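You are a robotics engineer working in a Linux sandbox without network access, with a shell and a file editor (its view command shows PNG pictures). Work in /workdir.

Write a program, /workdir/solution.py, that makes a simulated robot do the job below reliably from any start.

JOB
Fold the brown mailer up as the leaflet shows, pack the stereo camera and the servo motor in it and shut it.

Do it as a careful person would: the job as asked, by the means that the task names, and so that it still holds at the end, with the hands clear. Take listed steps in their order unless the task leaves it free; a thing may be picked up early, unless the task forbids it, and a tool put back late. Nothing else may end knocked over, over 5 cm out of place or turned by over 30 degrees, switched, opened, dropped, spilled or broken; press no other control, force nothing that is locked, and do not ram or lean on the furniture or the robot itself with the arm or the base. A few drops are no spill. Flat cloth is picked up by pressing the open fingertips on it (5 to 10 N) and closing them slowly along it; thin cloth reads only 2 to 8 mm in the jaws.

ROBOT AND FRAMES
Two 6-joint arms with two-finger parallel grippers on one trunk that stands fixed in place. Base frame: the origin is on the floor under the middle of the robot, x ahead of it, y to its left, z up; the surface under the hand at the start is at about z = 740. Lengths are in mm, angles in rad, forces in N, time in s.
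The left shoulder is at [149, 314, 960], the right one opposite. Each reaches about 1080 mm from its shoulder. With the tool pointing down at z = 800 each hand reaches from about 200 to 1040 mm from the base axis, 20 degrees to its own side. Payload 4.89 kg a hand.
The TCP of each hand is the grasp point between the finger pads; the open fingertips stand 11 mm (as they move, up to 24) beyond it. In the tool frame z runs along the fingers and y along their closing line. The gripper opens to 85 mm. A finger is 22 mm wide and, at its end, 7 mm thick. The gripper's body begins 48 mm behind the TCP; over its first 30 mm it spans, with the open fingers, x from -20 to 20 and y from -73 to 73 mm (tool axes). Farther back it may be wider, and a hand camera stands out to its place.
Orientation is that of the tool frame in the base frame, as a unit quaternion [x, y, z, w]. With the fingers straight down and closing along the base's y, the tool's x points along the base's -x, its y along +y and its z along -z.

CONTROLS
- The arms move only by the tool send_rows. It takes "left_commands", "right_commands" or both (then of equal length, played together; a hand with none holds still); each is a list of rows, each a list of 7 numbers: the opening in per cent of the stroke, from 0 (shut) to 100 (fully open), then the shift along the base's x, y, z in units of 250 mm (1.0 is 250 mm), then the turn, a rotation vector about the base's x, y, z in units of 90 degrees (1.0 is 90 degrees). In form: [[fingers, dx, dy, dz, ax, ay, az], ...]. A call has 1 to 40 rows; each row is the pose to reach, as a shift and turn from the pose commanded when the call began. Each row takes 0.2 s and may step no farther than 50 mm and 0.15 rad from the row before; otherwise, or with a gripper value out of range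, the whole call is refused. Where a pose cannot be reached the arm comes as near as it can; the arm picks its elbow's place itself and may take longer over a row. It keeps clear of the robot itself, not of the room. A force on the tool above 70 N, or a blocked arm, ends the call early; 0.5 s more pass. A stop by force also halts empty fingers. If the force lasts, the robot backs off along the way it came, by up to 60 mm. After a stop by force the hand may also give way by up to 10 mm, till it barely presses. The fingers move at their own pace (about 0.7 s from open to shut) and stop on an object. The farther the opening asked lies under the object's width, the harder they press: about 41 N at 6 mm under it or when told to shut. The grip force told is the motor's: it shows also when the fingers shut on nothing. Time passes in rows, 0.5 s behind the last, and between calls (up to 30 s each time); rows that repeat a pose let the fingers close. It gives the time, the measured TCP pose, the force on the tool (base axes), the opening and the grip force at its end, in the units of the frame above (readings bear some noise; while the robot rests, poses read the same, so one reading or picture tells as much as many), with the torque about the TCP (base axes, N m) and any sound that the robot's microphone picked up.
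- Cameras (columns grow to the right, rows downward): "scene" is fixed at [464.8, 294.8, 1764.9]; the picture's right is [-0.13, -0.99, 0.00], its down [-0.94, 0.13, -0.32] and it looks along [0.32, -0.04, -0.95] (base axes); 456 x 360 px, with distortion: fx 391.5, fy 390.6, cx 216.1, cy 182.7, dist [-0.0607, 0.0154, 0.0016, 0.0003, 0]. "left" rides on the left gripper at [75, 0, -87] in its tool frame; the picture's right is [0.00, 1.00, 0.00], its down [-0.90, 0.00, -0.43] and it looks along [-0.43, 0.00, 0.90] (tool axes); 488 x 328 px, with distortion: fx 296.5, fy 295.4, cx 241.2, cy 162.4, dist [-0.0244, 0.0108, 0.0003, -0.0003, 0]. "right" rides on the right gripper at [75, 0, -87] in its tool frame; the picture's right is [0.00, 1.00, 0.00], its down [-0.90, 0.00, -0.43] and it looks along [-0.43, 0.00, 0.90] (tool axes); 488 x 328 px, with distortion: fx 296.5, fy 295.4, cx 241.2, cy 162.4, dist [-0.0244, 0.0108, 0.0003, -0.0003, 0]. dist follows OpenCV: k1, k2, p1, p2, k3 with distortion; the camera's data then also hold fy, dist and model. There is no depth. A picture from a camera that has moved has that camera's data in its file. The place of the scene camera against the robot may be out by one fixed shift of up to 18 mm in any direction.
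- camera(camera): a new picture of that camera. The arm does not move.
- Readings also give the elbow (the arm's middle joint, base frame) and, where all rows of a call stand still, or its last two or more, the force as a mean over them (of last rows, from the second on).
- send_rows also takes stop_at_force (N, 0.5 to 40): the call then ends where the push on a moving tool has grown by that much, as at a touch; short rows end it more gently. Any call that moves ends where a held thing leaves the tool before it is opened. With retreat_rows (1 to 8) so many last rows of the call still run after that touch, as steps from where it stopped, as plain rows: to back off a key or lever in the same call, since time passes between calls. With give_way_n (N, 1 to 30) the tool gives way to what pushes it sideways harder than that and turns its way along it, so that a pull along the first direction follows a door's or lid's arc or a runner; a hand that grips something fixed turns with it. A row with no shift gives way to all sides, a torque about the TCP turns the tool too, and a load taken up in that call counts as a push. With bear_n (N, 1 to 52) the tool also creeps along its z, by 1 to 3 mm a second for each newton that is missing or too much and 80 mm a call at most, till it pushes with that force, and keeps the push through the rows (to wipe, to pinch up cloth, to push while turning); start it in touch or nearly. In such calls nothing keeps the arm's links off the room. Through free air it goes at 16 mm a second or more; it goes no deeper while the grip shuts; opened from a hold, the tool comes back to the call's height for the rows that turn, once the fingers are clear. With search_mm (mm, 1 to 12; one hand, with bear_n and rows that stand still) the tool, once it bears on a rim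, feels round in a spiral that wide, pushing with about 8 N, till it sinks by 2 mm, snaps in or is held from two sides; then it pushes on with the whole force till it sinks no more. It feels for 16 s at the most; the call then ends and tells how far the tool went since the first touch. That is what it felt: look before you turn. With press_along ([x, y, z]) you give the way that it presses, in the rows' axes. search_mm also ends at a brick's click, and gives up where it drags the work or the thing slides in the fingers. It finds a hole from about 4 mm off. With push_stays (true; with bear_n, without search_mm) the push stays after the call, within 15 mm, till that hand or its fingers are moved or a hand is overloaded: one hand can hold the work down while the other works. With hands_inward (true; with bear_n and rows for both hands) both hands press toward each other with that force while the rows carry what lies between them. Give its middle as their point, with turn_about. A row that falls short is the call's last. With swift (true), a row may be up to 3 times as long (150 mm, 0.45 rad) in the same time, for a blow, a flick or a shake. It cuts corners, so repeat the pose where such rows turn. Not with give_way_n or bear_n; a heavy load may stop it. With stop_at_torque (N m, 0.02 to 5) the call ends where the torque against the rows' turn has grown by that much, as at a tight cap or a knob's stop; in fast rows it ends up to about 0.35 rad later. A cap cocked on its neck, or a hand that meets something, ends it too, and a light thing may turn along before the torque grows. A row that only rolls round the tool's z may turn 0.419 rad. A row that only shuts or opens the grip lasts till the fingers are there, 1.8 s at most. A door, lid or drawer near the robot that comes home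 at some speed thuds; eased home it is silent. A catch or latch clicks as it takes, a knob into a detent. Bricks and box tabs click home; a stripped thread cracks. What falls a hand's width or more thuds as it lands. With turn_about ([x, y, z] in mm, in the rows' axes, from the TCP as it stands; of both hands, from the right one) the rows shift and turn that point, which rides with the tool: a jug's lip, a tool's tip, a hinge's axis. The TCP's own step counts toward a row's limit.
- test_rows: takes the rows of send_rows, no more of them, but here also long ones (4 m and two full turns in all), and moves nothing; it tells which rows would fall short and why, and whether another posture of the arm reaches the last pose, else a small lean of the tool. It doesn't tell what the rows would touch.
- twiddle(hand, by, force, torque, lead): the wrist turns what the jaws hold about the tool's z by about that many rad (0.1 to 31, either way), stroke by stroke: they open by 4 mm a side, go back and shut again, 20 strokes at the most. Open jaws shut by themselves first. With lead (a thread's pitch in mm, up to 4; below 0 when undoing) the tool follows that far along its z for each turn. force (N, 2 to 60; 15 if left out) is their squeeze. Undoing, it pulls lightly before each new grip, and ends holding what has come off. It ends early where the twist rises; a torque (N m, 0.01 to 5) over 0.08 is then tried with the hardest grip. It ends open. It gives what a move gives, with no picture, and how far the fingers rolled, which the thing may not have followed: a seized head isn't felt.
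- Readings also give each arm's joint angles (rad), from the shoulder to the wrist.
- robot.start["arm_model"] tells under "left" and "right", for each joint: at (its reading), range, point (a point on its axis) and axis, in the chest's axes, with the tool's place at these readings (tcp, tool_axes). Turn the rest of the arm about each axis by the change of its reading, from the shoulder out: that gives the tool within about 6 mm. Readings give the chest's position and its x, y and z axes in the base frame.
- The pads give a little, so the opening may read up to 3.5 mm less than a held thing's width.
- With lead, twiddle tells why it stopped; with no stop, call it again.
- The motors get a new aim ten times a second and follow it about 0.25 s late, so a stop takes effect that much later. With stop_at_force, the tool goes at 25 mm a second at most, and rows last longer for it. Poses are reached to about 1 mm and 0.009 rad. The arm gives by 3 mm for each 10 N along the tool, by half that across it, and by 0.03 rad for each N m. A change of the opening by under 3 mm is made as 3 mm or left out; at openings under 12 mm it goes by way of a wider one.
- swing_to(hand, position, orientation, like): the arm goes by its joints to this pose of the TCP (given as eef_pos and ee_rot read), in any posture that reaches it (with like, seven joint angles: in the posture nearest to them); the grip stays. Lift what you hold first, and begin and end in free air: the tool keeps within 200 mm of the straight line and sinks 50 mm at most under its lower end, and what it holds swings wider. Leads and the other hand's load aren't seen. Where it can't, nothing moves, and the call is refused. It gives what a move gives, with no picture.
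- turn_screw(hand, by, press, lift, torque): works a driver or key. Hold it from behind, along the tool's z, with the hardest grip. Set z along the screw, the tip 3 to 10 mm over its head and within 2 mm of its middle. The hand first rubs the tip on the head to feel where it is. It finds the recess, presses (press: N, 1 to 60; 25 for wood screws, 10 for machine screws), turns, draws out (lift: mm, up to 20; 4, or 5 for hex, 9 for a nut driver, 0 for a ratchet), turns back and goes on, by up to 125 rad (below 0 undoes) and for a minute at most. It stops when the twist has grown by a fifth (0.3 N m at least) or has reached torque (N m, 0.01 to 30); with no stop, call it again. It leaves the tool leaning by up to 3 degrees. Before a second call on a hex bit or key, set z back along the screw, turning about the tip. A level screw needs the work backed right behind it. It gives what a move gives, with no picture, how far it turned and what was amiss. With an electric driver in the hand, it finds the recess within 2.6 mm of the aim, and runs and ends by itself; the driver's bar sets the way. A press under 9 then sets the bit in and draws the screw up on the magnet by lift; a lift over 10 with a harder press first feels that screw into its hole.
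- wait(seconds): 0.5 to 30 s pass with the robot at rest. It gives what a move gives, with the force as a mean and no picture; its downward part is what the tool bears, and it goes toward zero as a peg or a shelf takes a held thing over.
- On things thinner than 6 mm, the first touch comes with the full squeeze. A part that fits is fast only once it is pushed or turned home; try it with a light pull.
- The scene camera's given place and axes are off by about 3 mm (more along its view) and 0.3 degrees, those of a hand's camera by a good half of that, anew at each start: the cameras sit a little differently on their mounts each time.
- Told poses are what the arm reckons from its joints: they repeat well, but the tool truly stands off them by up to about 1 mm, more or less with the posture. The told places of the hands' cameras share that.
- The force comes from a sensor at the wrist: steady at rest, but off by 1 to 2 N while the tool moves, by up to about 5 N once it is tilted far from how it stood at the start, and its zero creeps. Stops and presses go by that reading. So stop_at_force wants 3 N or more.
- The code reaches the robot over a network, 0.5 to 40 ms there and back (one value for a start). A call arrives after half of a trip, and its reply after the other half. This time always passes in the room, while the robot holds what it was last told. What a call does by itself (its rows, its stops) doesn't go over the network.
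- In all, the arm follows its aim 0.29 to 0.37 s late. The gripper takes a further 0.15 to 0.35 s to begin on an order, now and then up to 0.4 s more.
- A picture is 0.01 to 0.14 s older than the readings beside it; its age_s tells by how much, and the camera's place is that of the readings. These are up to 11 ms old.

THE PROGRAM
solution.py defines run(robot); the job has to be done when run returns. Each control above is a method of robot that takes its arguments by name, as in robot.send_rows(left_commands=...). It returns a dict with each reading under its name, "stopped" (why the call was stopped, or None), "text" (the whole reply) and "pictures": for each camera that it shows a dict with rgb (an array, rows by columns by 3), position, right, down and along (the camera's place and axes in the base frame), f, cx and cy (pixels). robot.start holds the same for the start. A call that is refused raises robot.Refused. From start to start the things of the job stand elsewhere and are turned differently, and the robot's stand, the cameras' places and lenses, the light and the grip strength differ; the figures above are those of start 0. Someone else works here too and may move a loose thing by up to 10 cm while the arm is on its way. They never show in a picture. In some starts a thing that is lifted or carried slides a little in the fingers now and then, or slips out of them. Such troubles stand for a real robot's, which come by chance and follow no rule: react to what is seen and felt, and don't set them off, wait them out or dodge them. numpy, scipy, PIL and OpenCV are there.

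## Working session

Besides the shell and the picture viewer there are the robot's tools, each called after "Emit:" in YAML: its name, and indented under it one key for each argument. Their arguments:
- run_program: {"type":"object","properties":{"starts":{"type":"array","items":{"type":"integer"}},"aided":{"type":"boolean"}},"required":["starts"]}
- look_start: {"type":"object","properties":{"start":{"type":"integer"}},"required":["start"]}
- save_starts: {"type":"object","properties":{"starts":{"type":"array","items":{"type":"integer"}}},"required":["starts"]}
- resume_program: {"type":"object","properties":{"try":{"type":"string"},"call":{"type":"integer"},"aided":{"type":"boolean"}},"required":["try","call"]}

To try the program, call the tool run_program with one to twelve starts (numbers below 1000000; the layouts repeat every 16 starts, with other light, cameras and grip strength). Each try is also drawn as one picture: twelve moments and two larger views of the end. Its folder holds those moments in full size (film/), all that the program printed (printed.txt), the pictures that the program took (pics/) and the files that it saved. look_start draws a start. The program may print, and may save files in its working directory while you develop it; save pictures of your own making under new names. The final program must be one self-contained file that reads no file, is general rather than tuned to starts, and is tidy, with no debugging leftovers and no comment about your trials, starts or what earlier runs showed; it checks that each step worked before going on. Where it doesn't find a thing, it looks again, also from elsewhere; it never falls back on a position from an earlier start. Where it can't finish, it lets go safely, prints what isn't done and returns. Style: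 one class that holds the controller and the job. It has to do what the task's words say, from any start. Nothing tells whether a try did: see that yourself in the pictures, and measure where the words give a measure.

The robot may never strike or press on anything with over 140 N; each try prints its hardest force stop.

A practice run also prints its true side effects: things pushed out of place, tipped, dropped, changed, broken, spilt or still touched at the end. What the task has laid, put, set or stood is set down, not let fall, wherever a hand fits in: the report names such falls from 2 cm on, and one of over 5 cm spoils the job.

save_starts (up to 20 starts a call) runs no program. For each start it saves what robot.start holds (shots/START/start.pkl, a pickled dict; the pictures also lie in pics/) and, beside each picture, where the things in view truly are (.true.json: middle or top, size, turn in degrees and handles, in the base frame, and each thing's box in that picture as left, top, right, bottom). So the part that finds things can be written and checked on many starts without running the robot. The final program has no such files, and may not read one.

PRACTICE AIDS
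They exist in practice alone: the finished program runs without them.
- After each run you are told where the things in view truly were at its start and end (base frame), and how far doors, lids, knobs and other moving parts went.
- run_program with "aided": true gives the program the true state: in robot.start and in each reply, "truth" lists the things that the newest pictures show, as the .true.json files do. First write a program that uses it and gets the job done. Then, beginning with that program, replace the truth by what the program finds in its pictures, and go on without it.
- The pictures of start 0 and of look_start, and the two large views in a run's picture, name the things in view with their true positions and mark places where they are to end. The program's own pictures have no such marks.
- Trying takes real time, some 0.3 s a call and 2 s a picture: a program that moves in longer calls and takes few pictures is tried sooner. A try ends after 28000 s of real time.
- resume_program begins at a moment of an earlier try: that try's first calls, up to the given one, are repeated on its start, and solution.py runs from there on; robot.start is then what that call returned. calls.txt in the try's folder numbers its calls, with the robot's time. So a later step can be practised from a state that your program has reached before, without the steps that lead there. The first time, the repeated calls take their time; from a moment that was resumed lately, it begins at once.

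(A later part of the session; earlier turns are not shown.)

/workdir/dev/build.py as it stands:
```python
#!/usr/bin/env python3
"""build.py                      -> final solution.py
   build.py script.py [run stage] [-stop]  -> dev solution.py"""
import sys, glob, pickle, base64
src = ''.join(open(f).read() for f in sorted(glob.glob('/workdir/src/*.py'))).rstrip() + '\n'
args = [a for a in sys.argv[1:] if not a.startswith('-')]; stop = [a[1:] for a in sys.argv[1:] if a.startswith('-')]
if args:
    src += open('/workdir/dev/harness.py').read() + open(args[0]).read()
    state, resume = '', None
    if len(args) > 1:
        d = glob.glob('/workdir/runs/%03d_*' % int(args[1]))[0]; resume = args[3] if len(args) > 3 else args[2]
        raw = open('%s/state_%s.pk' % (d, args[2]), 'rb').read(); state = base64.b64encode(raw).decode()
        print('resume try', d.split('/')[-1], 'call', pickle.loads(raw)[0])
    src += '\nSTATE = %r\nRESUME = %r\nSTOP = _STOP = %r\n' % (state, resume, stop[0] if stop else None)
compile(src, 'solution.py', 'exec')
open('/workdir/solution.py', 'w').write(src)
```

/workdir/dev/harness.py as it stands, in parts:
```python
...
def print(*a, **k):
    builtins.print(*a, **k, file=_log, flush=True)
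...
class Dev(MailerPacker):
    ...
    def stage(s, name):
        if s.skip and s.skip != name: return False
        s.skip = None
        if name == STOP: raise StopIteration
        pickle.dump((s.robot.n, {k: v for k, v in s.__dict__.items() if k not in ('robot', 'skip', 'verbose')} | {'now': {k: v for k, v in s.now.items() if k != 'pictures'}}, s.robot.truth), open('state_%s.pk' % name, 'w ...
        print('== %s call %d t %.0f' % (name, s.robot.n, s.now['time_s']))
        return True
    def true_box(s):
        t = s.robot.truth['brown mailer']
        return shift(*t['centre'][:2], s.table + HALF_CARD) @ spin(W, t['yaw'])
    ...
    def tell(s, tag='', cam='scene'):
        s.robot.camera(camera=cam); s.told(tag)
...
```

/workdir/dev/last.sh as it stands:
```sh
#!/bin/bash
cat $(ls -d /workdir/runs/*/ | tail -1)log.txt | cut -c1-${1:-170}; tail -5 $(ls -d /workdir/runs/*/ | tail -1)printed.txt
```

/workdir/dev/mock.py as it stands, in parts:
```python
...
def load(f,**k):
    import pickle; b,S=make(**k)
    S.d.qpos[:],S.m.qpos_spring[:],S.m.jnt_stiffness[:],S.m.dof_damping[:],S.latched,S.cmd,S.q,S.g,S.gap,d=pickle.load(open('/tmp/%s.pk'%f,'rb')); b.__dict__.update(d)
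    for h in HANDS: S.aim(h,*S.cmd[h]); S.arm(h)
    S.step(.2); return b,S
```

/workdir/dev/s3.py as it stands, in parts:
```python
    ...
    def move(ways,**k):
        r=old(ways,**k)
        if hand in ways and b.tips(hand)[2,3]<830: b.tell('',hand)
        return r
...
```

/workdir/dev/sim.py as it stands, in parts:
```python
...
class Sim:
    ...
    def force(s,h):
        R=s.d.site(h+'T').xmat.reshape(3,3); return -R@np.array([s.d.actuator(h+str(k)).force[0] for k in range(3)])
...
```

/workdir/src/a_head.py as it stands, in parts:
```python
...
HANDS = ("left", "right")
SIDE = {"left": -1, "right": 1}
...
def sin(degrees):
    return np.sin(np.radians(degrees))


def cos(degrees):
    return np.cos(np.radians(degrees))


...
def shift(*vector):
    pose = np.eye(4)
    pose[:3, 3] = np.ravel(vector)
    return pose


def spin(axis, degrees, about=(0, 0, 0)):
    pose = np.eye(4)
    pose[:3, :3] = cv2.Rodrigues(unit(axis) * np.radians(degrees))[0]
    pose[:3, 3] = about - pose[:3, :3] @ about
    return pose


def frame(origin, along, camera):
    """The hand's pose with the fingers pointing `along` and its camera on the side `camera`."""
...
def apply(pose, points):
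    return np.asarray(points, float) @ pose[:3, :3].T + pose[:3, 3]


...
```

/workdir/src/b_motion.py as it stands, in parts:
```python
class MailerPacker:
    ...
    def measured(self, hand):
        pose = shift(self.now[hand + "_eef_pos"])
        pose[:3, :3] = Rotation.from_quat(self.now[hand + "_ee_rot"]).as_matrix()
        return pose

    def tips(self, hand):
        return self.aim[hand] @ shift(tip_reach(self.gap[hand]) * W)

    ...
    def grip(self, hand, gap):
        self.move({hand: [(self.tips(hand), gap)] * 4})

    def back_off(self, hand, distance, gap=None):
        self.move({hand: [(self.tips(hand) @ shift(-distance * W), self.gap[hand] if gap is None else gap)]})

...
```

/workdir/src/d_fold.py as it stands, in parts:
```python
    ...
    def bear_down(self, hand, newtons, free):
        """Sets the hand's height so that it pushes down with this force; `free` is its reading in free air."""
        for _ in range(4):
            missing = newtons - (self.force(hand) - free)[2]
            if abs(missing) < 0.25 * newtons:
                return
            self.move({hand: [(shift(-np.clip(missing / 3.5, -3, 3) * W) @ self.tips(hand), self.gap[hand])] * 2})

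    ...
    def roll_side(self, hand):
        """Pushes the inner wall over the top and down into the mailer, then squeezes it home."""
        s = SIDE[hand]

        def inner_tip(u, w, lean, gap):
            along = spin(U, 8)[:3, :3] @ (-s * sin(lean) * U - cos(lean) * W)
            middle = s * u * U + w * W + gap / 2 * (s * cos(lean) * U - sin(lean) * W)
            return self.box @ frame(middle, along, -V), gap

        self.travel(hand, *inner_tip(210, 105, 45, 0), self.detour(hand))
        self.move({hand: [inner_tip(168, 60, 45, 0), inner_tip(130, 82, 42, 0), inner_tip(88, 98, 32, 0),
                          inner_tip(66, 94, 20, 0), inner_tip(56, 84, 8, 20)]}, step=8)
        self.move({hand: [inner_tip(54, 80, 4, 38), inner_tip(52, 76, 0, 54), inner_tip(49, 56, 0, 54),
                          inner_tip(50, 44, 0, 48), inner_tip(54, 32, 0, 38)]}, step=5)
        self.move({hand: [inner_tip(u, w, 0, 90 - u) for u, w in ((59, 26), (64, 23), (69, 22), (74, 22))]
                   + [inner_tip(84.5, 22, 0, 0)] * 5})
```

View /workdir/pics/m.png

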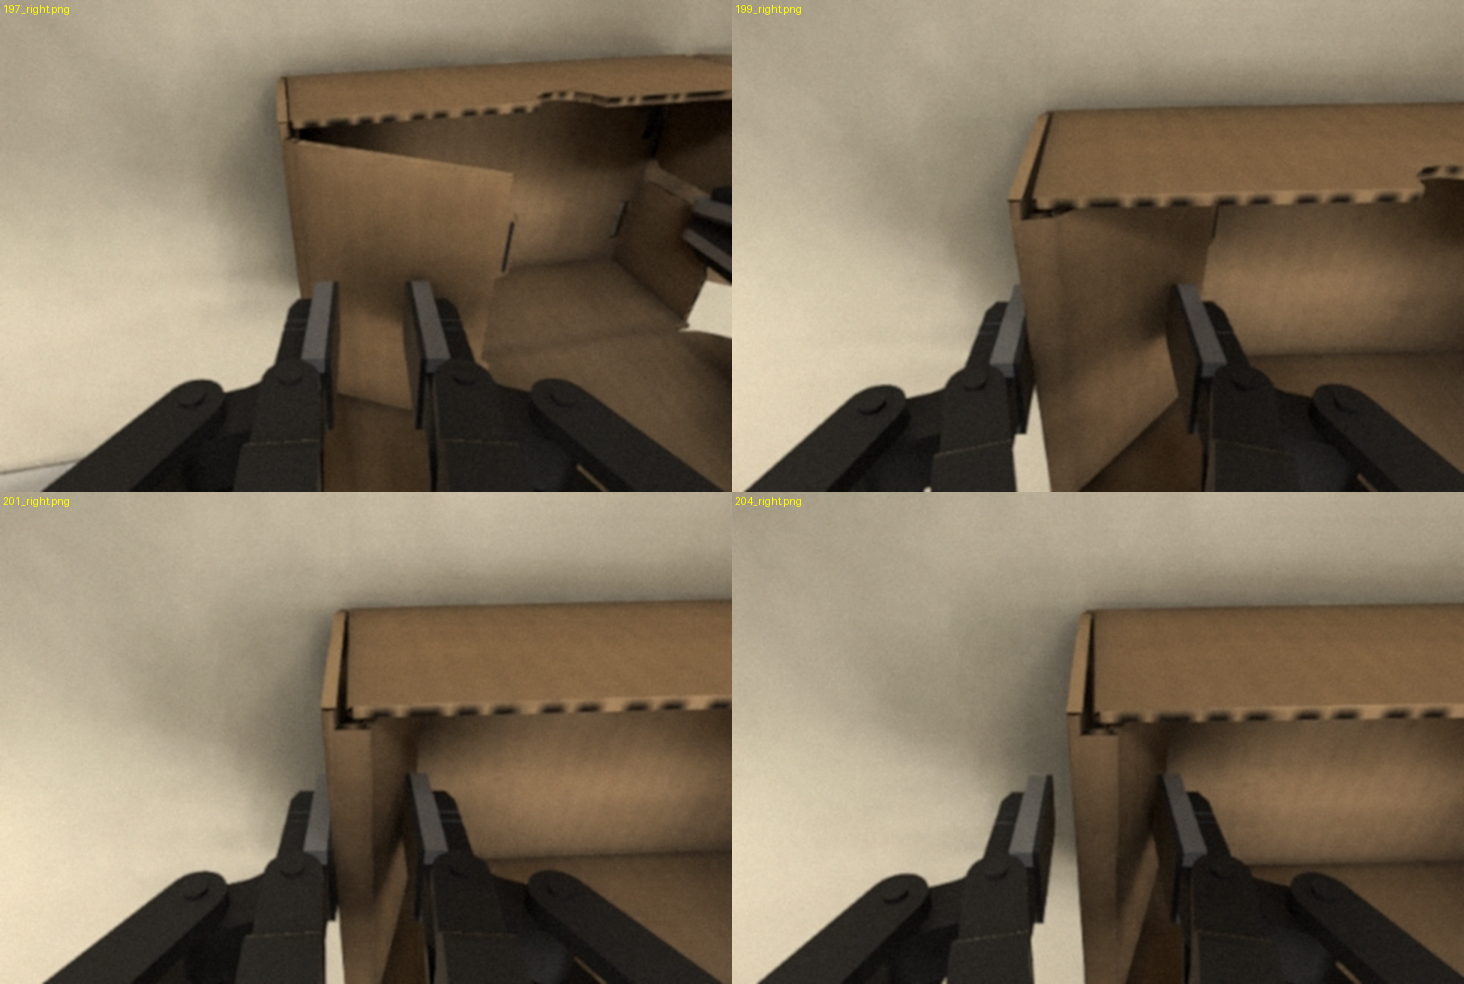

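```bash
cd /workdir; python - <<'E'
import pickle
n,st,tr=pickle.load(open('runs/024_start11/state_end.pk','rb'))
for k,v in tr.items():
    if 'inner' in k or k=='brown mailer' or 'tuck' in k or 'top' in k: print(v)
print(st['now']['text'])
E
cat runs/024*/printed.txt | tail -20; ls start0 start0/pics
```

```text
{'name': 'brown mailer', 'centre': [414.0, 11.0, 742.0], 'size': [176.0, 108.0, 3.0], 'yaw': -89.0, 'tilt': 0, 'foot_top_z': [740.0, 743.0]}
{'name': 'brown mailer left inner wall', 'centre': [411.0, 160.0, 810.0], 'handles': [[411.0, 166.0, 830.0]], 'moves': 'turns', 'axis': [1.0, 0.02, 0.0], 'pivot': [411.0, 151.0, 782.0], 'now': 32.1, 'shut_open': [90.0, 0.0]}
{'name': 'brown mailer left wall top', 'centre': [411.0, 148.0, 780.0], 'moves': 'turns', 'axis': [1.0, 0.02, 0.0], 'pivot': [411.0, 145.0, 778.0], 'now': 1.3, 'shut_open': [90.0, 0.0]}
{'name': 'brown mailer right wall top', 'centre': [415.0, -75.0, 801.0], 'moves': 'turns', 'axis': [-1.0, -0.02, 0.0], 'pivot': [415.0, -79.0, 801.0], 'now': 89.3, 'shut_open': [90.0, 0.0]}
{'name': 'brown mailer tuck flap', 'centre': [913.0, 248.0, 742.0], 'handles': [[927.0, 259.0, 742.0]], 'moves': 'turns', 'axis': [0.62, -0.79, 0.0], 'pivot': [892.0, 232.0, 742.0], 'now': -0.0, 'shut_open': [90.0, 0.0]}
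{'name': 'brown mailer right inner wall', 'centre': [415.0, -62.0, 773.0], 'handles': [[415.0, -55.0, 753.0]], 'moves': 'turns', 'axis': [-1.0, -0.02, 0.0], 'pivot': [415.0, -72.0, 801.0], 'now': 72.8, 'shut_open': [90.0, 0.0]}
time_s: 384.8
left_eef_pos: [412.2, 98.5, 806.9]
left_ee_rot: [0.705, 0.706, 0.044, 0.049]
left_force: [-0.5, -2.8, 10.1]
left_mean force: [-0.5, -2.6, 10.14]
left_torque: [0.05, -0.13, 0.02]
left_finger_gap: 14.0
left_gripper_force: 0.1
left_joint angles: [0.483, 0.297, 0.0, 2.281, 2.697, 1.625, -1.089]
left_elbow: [167.1, 356.2, 1366.1]
right_eef_pos: [408.7, -73.2, 787.7]
right_ee_rot: [0.001, 0.998, -0.001, 0.069]
right_force: [-1.1, 2.0, 0.5]
right_mean force: [-0.86, 2.08, 0.61]
right_torque: [-0.07, -0.08, -0.02]
right_finger_gap: 30.5
right_gripper_force: 0.3
right_joint angles: [0.545, 0.375, 0.0, 2.246, 2.737, 1.644, 0.541]
right_elbow: [188.9, -334.1, 1355.9]
right joints allow a turn about the tool's z of: [2.443, -3.491]
chest position: [0.0, 0.1, 959.9]
chest axes: [[1.0, 0.0, 0.0002], [0.0, 1.0, 0.0], [-0.0002, 0.0, 1.0]]
start0:
pics

start0/pics:
000_left.json
000_left.png
000_right.json
000_right.png
000_scene.json
000_scene.png
```

```bash
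cd /workdir; cat > dev/s4.py <<'E'
def script(b):
    b.verbose=True
    s=1;hand='right'
    def it(u,w,gap,lean=0):
        along = spin(U, 8)[:3, :3] @ (-s * sin(lean) * U - cos(lean) * W)
        middle = s * u * U + w * W + gap / 2 * (s * cos(lean) * U - sin(lean) * W)
        return b.box @ frame(middle, along, -V), gap
    if b.stage('low'):
        b.move({hand:[it(62,22,38),it(58,14,40),it(56,7,42)]},step=5); b.tell('down',hand)
        b.move({hand:[it(u,7,90-u) for u in (60,64)]+[it(72,7,0)]*5}); b.tell('sq',hand)
        for u in (76,80,84,88):
            b.move({hand:[it(u,7,0)]*3}); b.tell('u%d'%u,hand)
        b.move({hand:[it(84,7,0)]*3})
        b.move({hand:[it(84,10,0)]*3}); b.tell('lift',hand)
        b.move({hand:[it(84,7,0)]*3});
        b.grip(hand,30); b.tell('opened',hand)
E
python dev/build.py dev/s4.py 24 end low
```

```text
resume try 024_start11 call 164
```

Emit:
resume_program:
  try: "024_start11"
  call: 164
  aided: true

```text
start 11: the program ran to its end; ended at 399 s after 18 calls; force stops 0; side effects: parts mailer left back ear is still touched; parts mailer left front ear is still touched; parts mailer lid is still touched; picture: runs/025_start11/film.png
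truly, at the start (base frame, mm): brown mailer middle [726.0, 93.0, 741.0], turned -52.0 degrees; stereo camera middle [968.0, -101.0, 750.0], turned -35.0 degrees; brown mailer inside top [730.0, 95.0, 743.0], turned -52.0 degrees; servo motor middle [513.0, 191.0, 749.0], turned 97.0 degrees; brown mailer left inner wall middle [613.0, 236.0, 741.0], turned to 0.0 degrees (shut 90.0, open 0.0); brown mailer left wall top middle [633.0, 211.0, 741.0], turned to 0.0 degrees (shut 90.0, open 0.0); mailer leaflet middle [787.0, -260.0, 873.0], turned 180.0 degrees; stapler arm middle [309.0, -340.0, 781.0], turned to -0.0 degrees (shut 0.0, open 9.0); brown mailer left outer wall middle [653.0, 185.0, 741.0], turned to -0.0 degrees (shut 90.0, open 0.0); brown mailer left front ear middle [595.0, 127.0, 741.0], turned to -0.0 degrees (shut 90.0, open 0.0); brown mailer left back ear middle [723.0, 229.0, 741.0], turned to 0.0 degrees (shut 90.0, open 0.0); stapler middle [310.0, -340.0, 756.0], turned 160.0 degrees; brown mailer right front ear middle [730.0, -44.0, 741.0], turned to -0.0 degrees (shut 90.0, open 0.0); brown mailer left lid wing middle [795.0, 273.0, 741.0], turned to 0.0 degrees (shut 90.0, open 0.0); brown mailer front wall middle [661.0, 41.0, 741.0], turned to 0.0 degrees (shut 90.0, open 0.0); wiring chart middle [790.0, -466.0, 880.0], turned 0.0 degrees
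truly, at the end (base frame, mm): brown mailer middle [415.0, 12.0, 742.0], turned -90.0 degrees; stereo camera middle [968.0, -101.0, 750.0], turned -35.0 degrees; brown mailer inside top [419.0, 12.0, 743.0], turned -90.0 degrees; brown mailer right outer wall middle [415.0, -76.0, 772.0], turned to 89.8 degrees (shut 90.0, open 0.0); brown mailer right inner wall middle [415.0, -69.0, 774.0], turned to 106.3 degrees (shut 90.0, open 0.0); brown mailer right front ear middle [385.0, -73.0, 770.0], turned to 89.5 degrees (shut 90.0, open 0.0); brown mailer right wall top middle [415.0, -73.0, 802.0], turned to 72.7 degrees (shut 90.0, open 0.0); brown mailer right back ear middle [445.0, -73.0, 770.0], turned to 89.5 degrees (shut 90.0, open 0.0); brown mailer left front ear middle [384.0, 99.0, 770.0], turned to 84.9 degrees (shut 90.0, open 0.0); brown mailer left back ear middle [444.0, 98.0, 769.0], turned to 86.4 degrees (shut 90.0, open 0.0); brown mailer left outer wall middle [415.0, 124.0, 759.0], turned to 35.2 degrees (shut 90.0, open 0.0); brown mailer left wall top middle [415.0, 151.0, 777.0], turned to 1.2 degrees (shut 90.0, open 0.0); brown mailer left inner wall middle [414.0, 165.0, 806.0], turned to 32.0 degrees (shut 90.0, open 0.0); brown mailer left lid wing middle [468.0, 111.0, 853.0], turned to -1.5 degrees (shut 90.0, open 0.0); brown mailer front wall middle [361.0, 12.0, 771.0], turned to 90.3 degrees (shut 90.0, open 0.0); brown mailer right lid wing middle [468.0, -86.0, 854.0], turned to 0.1 degrees (shut 90.0, open 0.0)
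truly, parts that move: brown mailer left inner wall turns from 90 (shut) to 0 (open) degrees: 0 at the start, 0 to 32.1 on the way, 32 at the end; brown mailer left wall top turns from 90 (shut) to 0 (open) degrees: 0 at the start, 0 to 1.4 on the way, 1.2 at the end; stapler arm turns from 0 (shut) to 9 (open) degrees: -0 at the start, -0 to -0 on the way, -0 at the end; brown mailer left outer wall turns from 90 (shut) to 0 (open) degrees: -0 at the start, -0 to 40.3 on the way, 35.2 at the end; brown mailer left front ear turns from 90 (shut) to 0 (open) degrees: -0 at the start, -0 to 96.3 on the way, 84.9 at the end; brown mailer left back ear turns from 90 (shut) to 0 (open) degrees: 0 at the start, 0 to 96 on the way, 86.4 at the end; brown mailer right front ear turns from 90 (shut) to 0 (open) degrees: -0 at the start, -0 to 90 on the way, 89.5 at the end; brown mailer left lid wing turns from 90 (shut) to 0 (open) degrees: 0 at the start, -1.7 to 0.5 on the way, -1.5 at the end
```

```bash
cd /workdir; dev/last.sh 200
```

```text
== low call 164 t 385
   m165 [77.  0.  7.] R[-1.  0.  0.] g40.3/0 L[ 2. -1. 10.] g14.0/0
  T down f89 lbe86 lfe84 li32 lo38 rbe89 rfe89 ri65 ro88 rt90 | d [0. 2.] 1 z742 tilt0  L[ 2. -1. 10.] g14.0/0
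   m167 [72.  0.  7.] R[ 4. -0.  2.] g9.2/26 L[-0. -0. 10.] g14.0/0
  T sq f90 lbe96 lfe96 li32 lo39 rbe89 rfe89 ri110 ro90 rt69 | d [-12.   2.] 0 z741 tilt0  L[-0. -0. 10.] g14.0/0 R[ 4. -0.  2.] g9.2/26
   m169 [76.  0.  7.] R[-4. -0.  1.] g9.2/26 L[2. 0. 9.] g14.0/0
  T u76 f90 lbe95 lfe95 li32 lo39 rbe89 rfe89 ri110 ro90 rt69 | d [-11.   3.] 0 z741 tilt0  L[2. 0. 9.] g14.0/0 R[-4. -0.  1.] g9.2/26
   m171 [80.  0.  7.] R[-4. -1.  1.] g9.2/26 L[ 1. -0.  9.] g14.0/0
  T u80 f90 lbe89 lfe89 li32 lo39 rbe89 rfe89 ri110 ro90 rt69 | d [-6.  3.] 0 z741 tilt0  L[ 1. -0.  9.] g14.0/0 R[-4. -1.  1.] g9.2/26
   m173 [84.  0.  7.] R[-6.  0.  1.] g9.2/26 L[ 3. -1. 10.] g14.0/0
  T u84 f90 lbe86 lfe85 li32 lo39 rbe89 rfe89 ri110 ro90 rt69 | d [-3.  3.] 0 z741 tilt0  L[ 3. -1. 10.] g14.0/0 R[-6.  0.  1.] g9.2/26
   m175 [88.  0.  7.] R[-9. -0.  1.] g9.2/26 L[ 5. -1. 10.] g13.7/0
  T u88 f90 lbe86 lfe84 li32 lo35 rbe89 rfe89 ri110 ro90 rt69 | d [0. 3.] 0 z742 tilt0  L[ 5. -1. 10.] g13.7/0 R[-9. -0.  1.] g9.2/26
   m177 [84.  0.  7.] R[ 1. -0.  4.] g9.2/26 L[ 3. -1. 10.] g13.7/0
   m178 [84.  0. 10.] R[-1. -0. -2.] g9.2/26 L[ 1. -0. 10.] g13.7/0
  T lift f90 lbe86 lfe84 li32 lo35 rbe89 rfe89 ri110 ro90 rt69 | d [-1.  3.] 0 z743 tilt1  L[ 1. -0. 10.] g13.7/0 R[-1. -0. -2.] g9.2/26
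   m180 [84.  0.  7.] R[ 2. -1.  1.] g9.2/26 L[ 2. -0. 10.] g13.7/0
   m181 [84.  0.  7.] R[-0. -1. -0.] g30.5/0 L[ 1. -1. 10.] g13.7/0
  T opened f90 lbe86 lfe84 li32 lo35 rbe89 rfe89 ri106 ro89 rt72 | d [-1.  3.] 0 z742 tilt0  L[ 1. -1. 10.] g13.7/0
== end call 182 t 399
```

```bash
cd /workdir; cat > dev/s4.py <<'E'
def script(b):
    b.verbose=True
    s=1;hand='right'
    def it(u,w,gap,lean=0):
        along = spin(U, 8)[:3, :3] @ (-s * sin(lean) * U - cos(lean) * W)
        middle = s * u * U + w * W + gap / 2 * (s * cos(lean) * U - sin(lean) * W)
        return b.box @ frame(middle, along, -V), gap
    if b.stage('low'):
        b.move({hand:[it(69,22,30)]},step=5)
        b.move({hand:[it(84,22,0)]*5}); b.tell('sq',hand)
        for w in (19,16,12):
            b.move({hand:[it(84,w,0)]*3}); b.tell('w%d'%w,hand)
        b.grip(hand,30); b.tell('opened',hand)
    if b.stage('top'):
        b.move({hand:[it(69,80,30),it(83,80,0),it(83,80,0),it(83,80,0),it(83,66,0)]},step=10); b.tell('above',hand)
        for w in (60,56,52):
            b.move({hand:[it(83,w,0)]*3}); b.tell('w%d'%w,hand)
        b.move({hand:[it(83,90,0)]*3}); b.tell('off',hand)
E
python dev/build.py dev/s4.py 25 end low
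```

```text
resume try 025_start11 call 182
```

Emit:
resume_program:
  try: "025_start11"
  call: 182
  aided: true

```text
start 11: the program ran to its end; ended at 417 s after 21 calls; force stops 0; side effects: parts mailer left back ear is still touched; parts mailer left front ear is still touched; parts mailer lid is still touched; picture: runs/026_start11/film.png
truly, at the start (base frame, mm): brown mailer middle [726.0, 93.0, 741.0], turned -52.0 degrees; stereo camera middle [968.0, -101.0, 750.0], turned -35.0 degrees; brown mailer inside top [730.0, 95.0, 743.0], turned -52.0 degrees; servo motor middle [513.0, 191.0, 749.0], turned 97.0 degrees; brown mailer left inner wall middle [613.0, 236.0, 741.0], turned to 0.0 degrees (shut 90.0, open 0.0); brown mailer left wall top middle [633.0, 211.0, 741.0], turned to 0.0 degrees (shut 90.0, open 0.0); mailer leaflet middle [787.0, -260.0, 873.0], turned 180.0 degrees; stapler arm middle [309.0, -340.0, 781.0], turned to -0.0 degrees (shut 0.0, open 9.0); brown mailer left outer wall middle [653.0, 185.0, 741.0], turned to -0.0 degrees (shut 90.0, open 0.0); brown mailer left front ear middle [595.0, 127.0, 741.0], turned to -0.0 degrees (shut 90.0, open 0.0); brown mailer left back ear middle [723.0, 229.0, 741.0], turned to 0.0 degrees (shut 90.0, open 0.0); stapler middle [310.0, -340.0, 756.0], turned 160.0 degrees; brown mailer right front ear middle [730.0, -44.0, 741.0], turned to -0.0 degrees (shut 90.0, open 0.0); brown mailer left lid wing middle [795.0, 273.0, 741.0], turned to 0.0 degrees (shut 90.0, open 0.0); brown mailer front wall middle [661.0, 41.0, 741.0], turned to 0.0 degrees (shut 90.0, open 0.0); wiring chart middle [790.0, -466.0, 880.0], turned 0.0 degrees
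truly, at the end (base frame, mm): brown mailer middle [415.0, 12.0, 742.0], turned -90.0 degrees; stereo camera middle [968.0, -101.0, 750.0], turned -35.0 degrees; brown mailer inside top [419.0, 12.0, 743.0], turned -90.0 degrees; servo motor middle [245.0, 10.0, 749.0], turned 180.0 degrees; brown mailer left front ear middle [385.0, 99.0, 769.0], turned to 85.0 degrees (shut 90.0, open 0.0); brown mailer left back ear middle [445.0, 98.0, 769.0], turned to 86.5 degrees (shut 90.0, open 0.0); brown mailer left outer wall middle [415.0, 124.0, 759.0], turned to 35.4 degrees (shut 90.0, open 0.0); brown mailer right wall top middle [415.0, -73.0, 801.0], turned to 86.3 degrees (shut 90.0, open 0.0); brown mailer left wall top middle [415.0, 151.0, 778.0], turned to 1.2 degrees (shut 90.0, open 0.0); brown mailer right lid wing middle [468.0, -86.0, 854.0], turned to 0.1 degrees (shut 90.0, open 0.0); brown mailer left inner wall middle [415.0, 164.0, 807.0], turned to 31.9 degrees (shut 90.0, open 0.0); brown mailer left lid wing middle [468.0, 111.0, 853.0], turned to -1.5 degrees (shut 90.0, open 0.0); brown mailer right inner wall middle [415.0, -69.0, 772.0], turned to 93.0 degrees (shut 90.0, open 0.0); brown mailer right outer wall middle [415.0, -77.0, 772.0], turned to 89.5 degrees (shut 90.0, open 0.0); brown mailer right front ear middle [385.0, -73.0, 770.0], turned to 89.5 degrees (shut 90.0, open 0.0); brown mailer lid middle [468.0, 12.0, 853.0], turned to -1.5 degrees (shut 90.0, open 0.0)
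truly, parts that move: brown mailer left inner wall turns from 90 (shut) to 0 (open) degrees: 0 at the start, 0 to 32.1 on the way, 31.9 at the end; brown mailer left wall top turns from 90 (shut) to 0 (open) degrees: 0 at the start, 0 to 1.3 on the way, 1.2 at the end; stapler arm turns from 0 (shut) to 9 (open) degrees: -0 at the start, -0 to -0 on the way, -0 at the end; brown mailer left outer wall turns from 90 (shut) to 0 (open) degrees: -0 at the start, -0 to 39.2 on the way, 35.4 at the end; brown mailer left front ear turns from 90 (shut) to 0 (open) degrees: -0 at the start, -0 to 96.3 on the way, 85 at the end; brown mailer left back ear turns from 90 (shut) to 0 (open) degrees: 0 at the start, 0 to 96 on the way, 86.5 at the end; brown mailer right front ear turns from 90 (shut) to 0 (open) degrees: -0 at the start, -0 to 89.6 on the way, 89.5 at the end; brown mailer left lid wing turns from 90 (shut) to 0 (open) degrees: 0 at the start, -1.6 to 0 on the way, -1.5 at the end
```

```bash
cd /workdir; dev/last.sh 200
```

```text
== low call 182 t 399
   m183 [84.  0. 22.] R[-1. -0.  0.] g30.5/0 L[ 1.  0. 10.] g13.7/0
   m184 [84.  0. 22.] R[-1. -1. -0.] g9.2/25 L[ 1. -0. 10.] g14.0/0
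  T sq f90 lbe86 lfe85 li32 lo35 rfe89 ri106 ro89 rt74 | d [-1.  3.] 0 z742 tilt0  L[ 1. -0. 10.] g14.0/0
   m186 [84.  0. 19.] R[ 0. -1.  7.] g9.2/26 L[ 2. -0. 10.] g14.0/0
  T w19 f90 lbe86 lfe85 li32 lo35 rfe89 ri106 ro90 rt74 | d [-1.  3.] 0 z741 tilt0  L[ 2. -0. 10.] g14.0/0 R[ 0. -1.  7.] g9.2/26
   m188 [84.  0. 16.] R[ 1. -4. 14.] g9.2/26 L[2. 0. 9.] g13.7/0
  T w16 f90 lbe86 lfe85 li32 lo35 rfe89 ri105 ro90 rt74 | d [-1.  3.] 0 z741 tilt0  L[2. 0. 9.] g13.7/0 R[ 1. -4. 14.] g9.2/26
   m190 [84.  0. 12.] R[ 3. -5. 23.] g9.2/26 L[2. 0. 9.] g13.7/0
  T w12 f90 lbe86 lfe85 li32 lo35 rfe89 ri105 ro90 rt75 | d [-1.  3.] 0 z741 tilt0  L[2. 0. 9.] g13.7/0 R[ 3. -5. 23.] g9.2/26
   m192 [84.  0. 12.] R[-1.  1.  0.] g30.5/0 L[ 1. -0. 10.] g14.0/0
  T opened f90 lbe86 lfe85 li32 lo35 rfe89 ri103 ro89 rt75 | d [-1.  3.] 0 z742 tilt0  L[ 1. -0. 10.] g14.0/0
== top call 193 t 409
   m194 [83.  0. 66.] R[-0. -0.  0.] g0.0/20 L[ 1. -1. 10.] g14.0/0
  T above lbe86 lfe85 li31 lo35 rfe89 ri103 ro89 rt75 | d [-1.  3.] 0 z742 tilt0  L[ 1. -1. 10.] g14.0/0
   [196] heard: click, click
   m196 [83.  0. 60.] R[-1. -3.  6.] g0.0/16 L[ 2. -0.  9.] g14.0/0
  T w60 lbe86 lfe85 li31 lo35 rfe89 ri98 ro89 rt81 | d [-1.  3.] 0 z741 tilt0  L[ 2. -0.  9.] g14.0/0 R[-1. -3.  6.] g0.0/16
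   m198 [83.  0. 56.] R[-1. -3. 15.] g0.0/17 L[1. 0. 9.] g14.0/0
  T w56 lbe86 lfe85 li31 lo35 rfe89 ri98 ro89 rt81 | d [-1.  3.] 0 z741 tilt0  L[1. 0. 9.] g14.0/0 R[-1. -3. 15.] g0.0/17
   m200 [83.  0. 52.] R[-1. -4. 24.] g0.0/16 L[2. 0. 9.] g14.0/0
  T w52 lbe86 lfe85 li31 lo35 rfe89 ri93 ro89 rt86 | d [-1.  3.] 0 z741 tilt0  L[2. 0. 9.] g14.0/0 R[-1. -4. 24.] g0.0/16
   m202 [83.  0. 90.] R[-1.  0.  0.] g0.0/19 L[ 1. -0.  9.] g14.0/0
  T off lbe86 lfe85 li31 lo35 rfe89 ri93 ro89 rt86 | d [-1.  3.] 0 z742 tilt0  L[ 1. -0.  9.] g14.0/0
== end call 203 t 417
```

```bash
cd /workdir
python - <<'E'
import re
p='/workdir/src/d_fold.py'; s=open(p).read()
i=s.index("        self.move({hand: [inner_tip(54, 80, 4, 38)")
s=s[:i]+'''        self.move({hand: [inner_tip(54, 80, 4, 38), inner_tip(52, 76, 0, 54), inner_tip(49, 56, 0, 54),
                          inner_tip(50, 44, 0, 48), inner_tip(52, 30, 0, 41), inner_tip(55, 16, 0, 37),
                          inner_tip(58, 7, 0, 33)]}, step=5)
        self.move({hand: [inner_tip(u, 7, 0, 87 - u) for u in (60, 63, 66, 69, 72, 75)] + [inner_tip(84.5, 7, 0, 0)] * 5})

    def seat_tabs(self, hand):
        """Presses the top of a rolled side wall, which drives its tabs into their slots."""
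        top = self.box @ frame((83 * SIDE[hand], 0, 60.5), (0, sin(8), -cos(8)), -V)
        self.grip(hand, 24)
        self.move({hand: [(shift(20 * W) @ top, 24)] + [(shift(20 * W) @ top, 0)] * 4}, step=15)
        free = self.force(hand)
        self.move({hand: [(shift(5 * W) @ top, 0)] + [(shift(-depth * W) @ top, 0) for depth in (-2, 1, 4, 7, 10, 12, 12, 12, 12)]})
        self.bear_down(hand, 34, free)
        self.move({hand: [(shift(-4 * W) @ top, 0)] * 2})
        self.bear_down(hand, 17, free)
'''
open(p,'w').write(s)
E
cat > dev/s3.py <<'E'
def look(b,tag,cam='scene'):
    b.tell(tag,cam); b.box=b.true_box()
def film(b,hand):
    old=b.move
    def move(ways,**k):
        r=old(ways,**k)
        if hand in ways and b.tips(hand)[2,3]<830: b.tell('',hand)
        return r
    b.move=move
def script(b):
    b.verbose=True
    if b.stage('roll'):
        look(b,'')
        b.roll_side('right'); b.tell('rolled','right')
        b.seat_tabs('right'); b.tell('seated','right')
    if b.stage('lroll'):
        b.back_off('left',90); look(b,'off')
        film(b,'left'); b.roll_side('left'); del b.move
        b.seat_tabs('left'); b.tell('seated','left')
    if b.stage('clear'):
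        b.move({h:[(shift(b.box[:3,:3]@(120*SIDE[h],-60,160))@b.tips(h),0)] for h in HANDS}); look(b,'clear')
E
python dev/build.py dev/s3.py 24 roll
```

```text
resume try 024_start11 call 154
```

Emit:
resume_program:
  try: "024_start11"
  call: 154
  aided: true

```text
start 11: the program ran to its end; ended at 430 s after 33 calls; force stops 0; side effects: none; picture: runs/027_start11/film.png
truly, at the start (base frame, mm): brown mailer middle [726.0, 93.0, 741.0], turned -52.0 degrees; stereo camera middle [968.0, -101.0, 750.0], turned -35.0 degrees; brown mailer inside top [730.0, 95.0, 743.0], turned -52.0 degrees; servo motor middle [513.0, 191.0, 749.0], turned 97.0 degrees; brown mailer left inner wall middle [613.0, 236.0, 741.0], turned to 0.0 degrees (shut 90.0, open 0.0); brown mailer left wall top middle [633.0, 211.0, 741.0], turned to 0.0 degrees (shut 90.0, open 0.0); mailer leaflet middle [787.0, -260.0, 873.0], turned 180.0 degrees; stapler arm middle [309.0, -340.0, 781.0], turned to -0.0 degrees (shut 0.0, open 9.0); brown mailer left outer wall middle [653.0, 185.0, 741.0], turned to -0.0 degrees (shut 90.0, open 0.0); brown mailer left front ear middle [595.0, 127.0, 741.0], turned to -0.0 degrees (shut 90.0, open 0.0); brown mailer left back ear middle [723.0, 229.0, 741.0], turned to 0.0 degrees (shut 90.0, open 0.0); stapler middle [310.0, -340.0, 756.0], turned 160.0 degrees; brown mailer right front ear middle [730.0, -44.0, 741.0], turned to -0.0 degrees (shut 90.0, open 0.0); brown mailer left lid wing middle [795.0, 273.0, 741.0], turned to 0.0 degrees (shut 90.0, open 0.0); brown mailer front wall middle [661.0, 41.0, 741.0], turned to 0.0 degrees (shut 90.0, open 0.0); wiring chart middle [790.0, -466.0, 880.0], turned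 0.0 degrees
truly, at the end (base frame, mm): brown mailer middle [410.0, 20.0, 741.0], turned -88.0 degrees; stereo camera middle [968.0, -101.0, 750.0], turned -35.0 degrees; brown mailer inside top [414.0, 20.0, 743.0], turned -88.0 degrees; servo motor middle [245.0, 10.0, 749.0], turned 180.0 degrees; brown mailer left inner wall middle [405.0, 142.0, 809.0], turned to 62.9 degrees (shut 90.0, open 0.0); brown mailer left wall top middle [404.0, 156.0, 782.0], turned to 20.3 degrees (shut 90.0, open 0.0); brown mailer right wall top middle [414.0, -99.0, 795.0], turned to 50.8 degrees (shut 90.0, open 0.0); brown mailer left lid wing middle [504.0, 122.0, 844.0], turned to -1.4 degrees (shut 90.0, open 0.0); brown mailer left front ear middle [364.0, 110.0, 776.0], turned to 74.0 degrees (shut 90.0, open 0.0); brown mailer right inner wall middle [413.0, -69.0, 804.0], turned to 60.0 degrees (shut 90.0, open 0.0); brown mailer left outer wall middle [405.0, 131.0, 760.0], turned to 39.2 degrees (shut 90.0, open 0.0); brown mailer right lid wing middle [511.0, -75.0, 844.0], turned to 0.1 degrees (shut 90.0, open 0.0); brown mailer right front ear middle [371.0, -68.0, 776.0], turned to 85.7 degrees (shut 90.0, open 0.0); brown mailer left back ear middle [450.0, 112.0, 776.0], turned to 76.2 degrees (shut 90.0, open 0.0); brown mailer right outer wall middle [414.0, -84.0, 767.0], turned to 57.7 degrees (shut 90.0, open 0.0); stapler arm middle [309.0, -340.0, 781.0], turned to -0.0 degrees (shut 0.0, open 9.0)
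truly, parts that move: brown mailer left inner wall turns from 90 (shut) to 0 (open) degrees: 0 at the start, 0 to 140.8 on the way, 62.9 at the end; brown mailer left wall top turns from 90 (shut) to 0 (open) degrees: 0 at the start, 0 to 57.6 on the way, 20.3 at the end; stapler arm turns from 0 (shut) to 9 (open) degrees: -0 at the start, -0 to -0 on the way, -0 at the end; brown mailer left outer wall turns from 90 (shut) to 0 (open) degrees: -0 at the start, -0 to 90.5 on the way, 39.2 at the end; brown mailer left front ear turns from 90 (shut) to 0 (open) degrees: -0 at the start, -0 to 90 on the way, 74 at the end; brown mailer left back ear turns from 90 (shut) to 0 (open) degrees: 0 at the start, 0 to 90 on the way, 76.2 at the end; brown mailer right front ear turns from 90 (shut) to 0 (open) degrees: -0 at the start, -0 to 90 on the way, 85.7 at the end; brown mailer left lid wing turns from 90 (shut) to 0 (open) degrees: 0 at the start, -1.7 to 0.5 on the way, -1.4 at the end
```

```bash
cd /workdir; dev/last.sh 200
```

```text
== roll call 154 t 366
  T  b90 f88 lbe85 lfe83 li32 lo36 rfe85 ri4 ro50 | d [1. 2.] 1 z742 tilt1  L[ 1.  0. 11.] g14.0/0
   m156 [210.   0. 105.] R[1. 2. 1.] g0.0/21 L[ 1. -1. 12.] g14.0/0
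   m157 [65.9  0.  82.6] R[2. 1. 3.] g19.6/0 L[ 2. -1. 11.] g14.0/0
   m158 [74.5  0.   7. ] R[-2.  1.  2.] g33.3/1 L[ 3. -1. 10.] g14.0/0
   m159 [84.5  0.   7. ] R[-6. -1.  2.] g9.2/26 L[ 3. -1. 10.] g14.3/0
  T rolled f88 lbe87 lfe83 li32 lo38 rbe89 rfe89 ri110 ro90 rt69 | d [-2.  0.] 0 z741 tilt0  L[ 3. -1. 10.] g14.3/0 R[-6. -1.  2.] g9.2/26
   m161 [84.5  0.   7. ] R[-1. -0.  0.] g24.4/0 L[ 1. -1. 10.] g14.3/0
   m162 [83.   0.  80.5] R[ 0. -0.  0.] g0.0/20 L[ 0. -0.  9.] g14.0/0
   m163 [83.   0.  48.5] R[ 4. -5. 32.] g0.0/16 L[3. 0. 8.] g14.0/0
   m164 [83.   0.  56.5] R[ 1. -2. 13.] g0.0/16 L[ 3. -0.  9.] g14.0/0
   m165 [83.   0.  55.3] R[ 1. -2. 14.] g0.0/16 L[ 3. -0.  9.] g14.0/0
  T seated lbe86 lfe83 li32 lo37 l-3 rbe88 rfe88 ri64 ro58 rt53 | d [-2.  0.] 0 z741 tilt0  L[ 3. -0.  9.] g14.0/0 R[ 1. -2. 14.] g0.0/16
== lroll call 166 t 394
   m167 [-89.2  -8.4 126.3] L[ 1. -0. -0.] g12.9/0 R[ 2. -2. 14.] g0.0/17
  T off b91 f88 lfe83 li32 rbe88 rfe88 ri64 ro58 rt53 | d [-2.  1.] 0 z741 tilt0  R[ 2. -2. 14.] g0.0/17
   m169 [-210.    0.  105.] L[ 1. -3. -2.] g0.0/21 R[ 1. -2. 14.] g0.0/16
   m170 [-65.9  -0.   82.6] L[ 0. -1.  1.] g19.9/0 R[ 0. -2. 14.] g0.0/16
  T  lbe89 lfe89 li54 lo90 lt9 rbe87 rfe88 ri65 ro59 rt53 | d [ 0. -0.] 0 z741 tilt0  L[ 0. -1.  1.] g19.9/0 R[ 0. -2. 14.] g0.0/16
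   m172 [-74.5  -0.    7. ] L[3. 0. 1.] g33.6/1 R[ 0. -2. 14.] g0.0/16
  T  b91 f88 lbe90 lfe90 li140 lo90 lt9 rfe88 ri65 ro59 rt53 | d [ 0. -0.] 0 z741 tilt0  L[3. 0. 1.] g33.6/1 R[ 0. -2. 14.] g0.0/16
   m174 [-84.5   0.    7. ] L[-1.  1.  0.] g9.2/22 R[ 0. -1. 14.] g0.0/16
  T  b91 f88 lbe89 lfe89 li121 lo90 lt57 rfe88 ri65 ro59 rt53 | d [ 0. -0.] 0 z741 tilt0  L[-1.  1.  0.] g9.2/22 R[ 0. -1. 14.] g0.0/16
   m176 [-84.5   0.    7. ] L[2. 1. 0.] g24.4/1 R[ 0. -2. 14.] g0.0/16
   m177 [-83.    0.   80.5] L[ 1.  0. -0.] g0.0/19 R[-3.  0. 13.] g0.0/16
   m178 [-83.    0.   48.5] L[-1. -3. 14.] g0.0/19 R[-4.  0. 13.] g0.0/16
   m179 [-83.    0.   45.5] L[-1. -4. 21.] g0.0/19 R[-3.  1. 13.] g0.0/16
   m180 [-83.    0.   42.5] L[-2. -6. 29.] g0.0/19 R[-3.  1. 12.] g0.0/16
   m181 [-83.    0.   56.5] L[ 1. -0.  0.] g0.0/19 R[-2. -0. 13.] g0.0/16
   m182 [-83.    0.   53.5] L[1. 1. 1.] g0.0/20 R[-3.  0. 13.] g0.0/17
   m183 [-83.    0.   50.5] L[ 0. -0.  7.] g0.0/20 R[-3.  0. 13.] g0.0/16
   m184 [-83.    0.   47.9] L[-1. -2. 15.] g0.0/19 R[-2.  0. 13.] g0.0/16
  T seated lbe85 lfe82 li96 lo31 lt31 rbe87 rfe86 ri65 ro58 rt53 | d [-1.  0.] 0 z741 tilt0  L[-1. -2. 15.] g0.0/19 R[-2.  0. 13.] g0.0/16
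== clear call 185 t 428
   m186 [-203.   -60.   207.9] [205.  -61.  215.3] L[ 1. -0. -0.] g0.0/20 R[-0.  0.  0.] g0.0/20
  T clear lbe76 lfe74 li62 lo39 lt20 rfe85 ri60 ro57 rt50 | d [-8.1 -4.9] 1 z741 tilt0 
== end call 187 t 430
```

```bash
cd /workdir; cat > dev/s4.py <<'E'
def script(b):
    b.verbose=True
    s=1;hand='right'
    def it(u,w,gap,lean=0):
        along = spin(U, 8)[:3, :3] @ (-s * sin(lean) * U - cos(lean) * W)
        middle = s * u * U + w * W + gap / 2 * (s * cos(lean) * U - sin(lean) * W)
        return b.box @ frame(middle, along, -V), gap
    if b.stage('low'):
        b.tell(); b.box=b.true_box()
        b.roll_side('right'); b.tell('rolled','right')
    if b.stage('drag'):
        for w in (3,-1,-5,-9,-13):
            b.move({hand:[it(84.5,w,0)]*3}); b.tell('w%d'%w,hand); print(apply(np.linalg.inv(b.box),(b.measured(hand)@shift(24*W))[:3,3]))
        b.move({hand:[it(84.5,1,0)]*3})
        b.grip(hand,30); b.tell('opened',hand)
E
python dev/build.py dev/s4.py 24 roll low
```

```text
resume try 024_start11 call 154
```

Emit:
resume_program:
  try: "024_start11"
  call: 154
  aided: true

```text
start 11: the program ran to its end; ended at 394 s after 19 calls; force stops 0; side effects: parts mailer is still touched; parts mailer left front ear is still touched; parts mailer left back ear is still touched; parts mailer left dust is still touched; picture: runs/028_start11/film.png
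truly, at the start (base frame, mm): brown mailer middle [726.0, 93.0, 741.0], turned -52.0 degrees; stereo camera middle [968.0, -101.0, 750.0], turned -35.0 degrees; brown mailer inside top [730.0, 95.0, 743.0], turned -52.0 degrees; servo motor middle [513.0, 191.0, 749.0], turned 97.0 degrees; brown mailer left inner wall middle [613.0, 236.0, 741.0], turned to 0.0 degrees (shut 90.0, open 0.0); brown mailer left wall top middle [633.0, 211.0, 741.0], turned to 0.0 degrees (shut 90.0, open 0.0); mailer leaflet middle [787.0, -260.0, 873.0], turned 180.0 degrees; stapler arm middle [309.0, -340.0, 781.0], turned to -0.0 degrees (shut 0.0, open 9.0); brown mailer left outer wall middle [653.0, 185.0, 741.0], turned to -0.0 degrees (shut 90.0, open 0.0); brown mailer left front ear middle [595.0, 127.0, 741.0], turned to -0.0 degrees (shut 90.0, open 0.0); brown mailer left back ear middle [723.0, 229.0, 741.0], turned to 0.0 degrees (shut 90.0, open 0.0); stapler middle [310.0, -340.0, 756.0], turned 160.0 degrees; brown mailer right front ear middle [730.0, -44.0, 741.0], turned to -0.0 degrees (shut 90.0, open 0.0); brown mailer left lid wing middle [795.0, 273.0, 741.0], turned to 0.0 degrees (shut 90.0, open 0.0); brown mailer front wall middle [661.0, 41.0, 741.0], turned to 0.0 degrees (shut 90.0, open 0.0); wiring chart middle [790.0, -466.0, 880.0], turned 0.0 degrees
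truly, at the end (base frame, mm): brown mailer middle [413.0, 12.0, 741.0], turned -89.0 degrees; stereo camera middle [968.0, -101.0, 750.0], turned -35.0 degrees; brown mailer inside top [417.0, 12.0, 743.0], turned -89.0 degrees; servo motor middle [245.0, 10.0, 749.0], turned 180.0 degrees; brown mailer right outer wall middle [415.0, -76.0, 771.0], turned to 89.6 degrees (shut 90.0, open 0.0); brown mailer right inner wall middle [415.0, -69.0, 773.0], turned to 99.1 degrees (shut 90.0, open 0.0); brown mailer right front ear middle [384.0, -73.0, 770.0], turned to 89.5 degrees (shut 90.0, open 0.0); brown mailer right wall top middle [415.0, -73.0, 801.0], turned to 80.1 degrees (shut 90.0, open 0.0); brown mailer left back ear middle [442.0, 99.0, 769.0], turned to 86.7 degrees (shut 90.0, open 0.0); brown mailer left front ear middle [381.0, 99.0, 770.0], turned to 84.0 degrees (shut 90.0, open 0.0); brown mailer left outer wall middle [412.0, 124.0, 760.0], turned to 38.8 degrees (shut 90.0, open 0.0); brown mailer left wall top middle [411.0, 149.0, 781.0], turned to 1.3 degrees (shut 90.0, open 0.0); brown mailer left inner wall middle [411.0, 161.0, 810.0], turned to 32.0 degrees (shut 90.0, open 0.0); brown mailer left lid wing middle [467.0, 112.0, 853.0], turned to -1.5 degrees (shut 90.0, open 0.0); brown mailer front wall middle [359.0, 11.0, 771.0], turned to 89.1 degrees (shut 90.0, open 0.0); brown mailer back wall middle [467.0, 13.0, 771.0], turned to 91.3 degrees (shut 90.0, open 0.0)
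truly, parts that move: brown mailer left inner wall turns from 90 (shut) to 0 (open) degrees: 0 at the start, 0 to 32.1 on the way, 32 at the end; brown mailer left wall top turns from 90 (shut) to 0 (open) degrees: 0 at the start, 0 to 1.3 on the way, 1.3 at the end; stapler arm turns from 0 (shut) to 9 (open) degrees: -0 at the start, -0 to -0 on the way, -0 at the end; brown mailer left outer wall turns from 90 (shut) to 0 (open) degrees: -0 at the start, -0 to 38.9 on the way, 38.8 at the end; brown mailer left front ear turns from 90 (shut) to 0 (open) degrees: -0 at the start, -0 to 84.2 on the way, 84 at the end; brown mailer left back ear turns from 90 (shut) to 0 (open) degrees: 0 at the start, 0 to 86.9 on the way, 86.7 at the end; brown mailer right front ear turns from 90 (shut) to 0 (open) degrees: -0 at the start, -0 to 90 on the way, 89.5 at the end; brown mailer left lid wing turns from 90 (shut) to 0 (open) degrees: 0 at the start, -1.6 to 0 on the way, -1.5 at the end
```

```bash
cd /workdir; dev/last.sh 200; grep -h -o "g4[0-9]\.[0-9]/[0-9]*" runs/*/log.txt | sort | uniq -c | sort -k2 -t/ -n | tail -3
```

```text
== low call 154 t 366
  T  b90 f88 lbe85 lfe83 li32 lo36 rfe85 ri4 ro50 | d [1. 2.] 1 z742 tilt1  L[ 1.  0. 11.] g14.0/0
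   m156 [210.   0. 105.] R[1. 2. 1.] g0.0/21 L[ 1. -1. 12.] g14.0/0
   m157 [65.9  0.  82.6] R[ 2. -0.  2.] g19.6/0 L[ 1. -1. 11.] g14.0/0
   m158 [74.5  0.   7. ] R[-2. -0.  2.] g33.3/1 L[ 3. -1. 11.] g14.0/0
   m159 [84.5  0.   7. ] R[-5.  1.  3.] g9.2/20 L[ 2. -1. 10.] g14.3/0
  T rolled f89 lbe86 lfe84 li32 lo38 rfe89 ri110 ro90 rt69 | d [-2.  0.] 0 z741 tilt0  L[ 2. -1. 10.] g14.3/0 R[-5.  1.  3.] g9.2/20
== drag call 160 t 384
   m161 [84.5  0.   3. ] R[-5. -1. 13.] g9.2/20 L[ 2. -0.  9.] g14.3/0
  T w3 f89 lbe86 lfe84 li32 lo38 rfe89 ri110 ro90 rt69 | d [-2.  0.] 0 z741 tilt0  L[ 2. -0.  9.] g14.3/0 R[-5. -1. 13.] g9.2/20
[82.7 -0.1  8.1]
   m163 [84.5  0.  -1. ] R[-3. -3. 23.] g9.2/20 L[ 2. -0.  9.] g14.3/0
  T w-1 f89 lbe86 lfe84 li32 lo38 rfe89 ri109 ro90 rt70 | d [-2.  0.] 0 z741 tilt0  L[ 2. -0.  9.] g14.3/0 R[-3. -3. 23.] g9.2/20
[82.8 -0.   7.9]
   m165 [84.5  0.  -5. ] R[-3. -2. 24.] g9.2/21 L[ 2. -0.  9.] g14.0/0
  T w-5 b91 f89 lbe86 lfe84 li32 lo38 rfe89 ri103 ro89 rt77 | d [-2.  0.] 0 z741 tilt0  L[ 2. -0.  9.] g14.0/0 R[-3. -2. 24.] g9.2/21
[82.9  0.3  3.9]
   m167 [84.5  0.  -9. ] R[-2. -5. 30.] g9.2/20 L[ 2. -0.  9.] g14.0/0
  T w-9 b91 f89 lbe86 lfe84 li32 lo38 rfe89 ri101 ro89 rt79 | d [-2.  0.] 0 z741 tilt0  L[ 2. -0.  9.] g14.0/0 R[-2. -5. 30.] g9.2/20
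[82.7  0.6  2.4]
   [169] heard: click, click
   m169 [ 84.5   0.  -13. ] R[-0. -6. 39.] g9.2/21 L[2. 0. 9.] g14.0/0
  T w-13 b91 f89 lbe86 lfe83 li32 lo38 rfe89 ri100 ro89 rt80 | d [-2.  0.] 0 z741 tilt0  L[2. 0. 9.] g14.0/0 R[-0. -6. 39.] g9.2/21
[82.7  0.7  2.2]
   m171 [84.5  0.   1. ] R[-6.  1.  2.] g9.2/21 L[ 2. -1.  9.] g14.0/0
   m172 [84.5  0.   1. ] R[1. 0. 4.] g30.8/0 L[ 2. -1.  9.] g14.0/0
  T opened b91 f89 lbe86 lfe84 li32 lo38 rfe89 ri99 ro89 rt80 | d [-2. -1.] 0 z741 tilt0  L[ 2. -1.  9.] g14.0/0 R[1. 0. 4.] g30.8/0
== end call 173 t 394
      1 g49.6/19
      2 g41.2/20
      1 g44.5/22
```

```bash
cd /workdir; python - <<'E'
p='/workdir/src/d_fold.py'; s=open(p).read()
s=s.replace('''inner_tip(84.5, 7, 0, 0)] * 5})
''','''inner_tip(84.5, 7, 0, 0)] * 5})
        self.move({hand: [inner_tip(84.5, w, 0, 0) for w in (3, -1, -4, -7, -10, -13, -15, -15, -15, -15, -8, 0, 0)]})
''')
open(p,'w').write(s)
E
sed -i 's/        film(b,.left.); b.roll_side(.left.); del b.move/        b.roll_side("left"); b.tell("rolled","left")/' dev/s3.py; python dev/build.py dev/s3.py 24 roll
```

```text
resume try 024_start11 call 154
```

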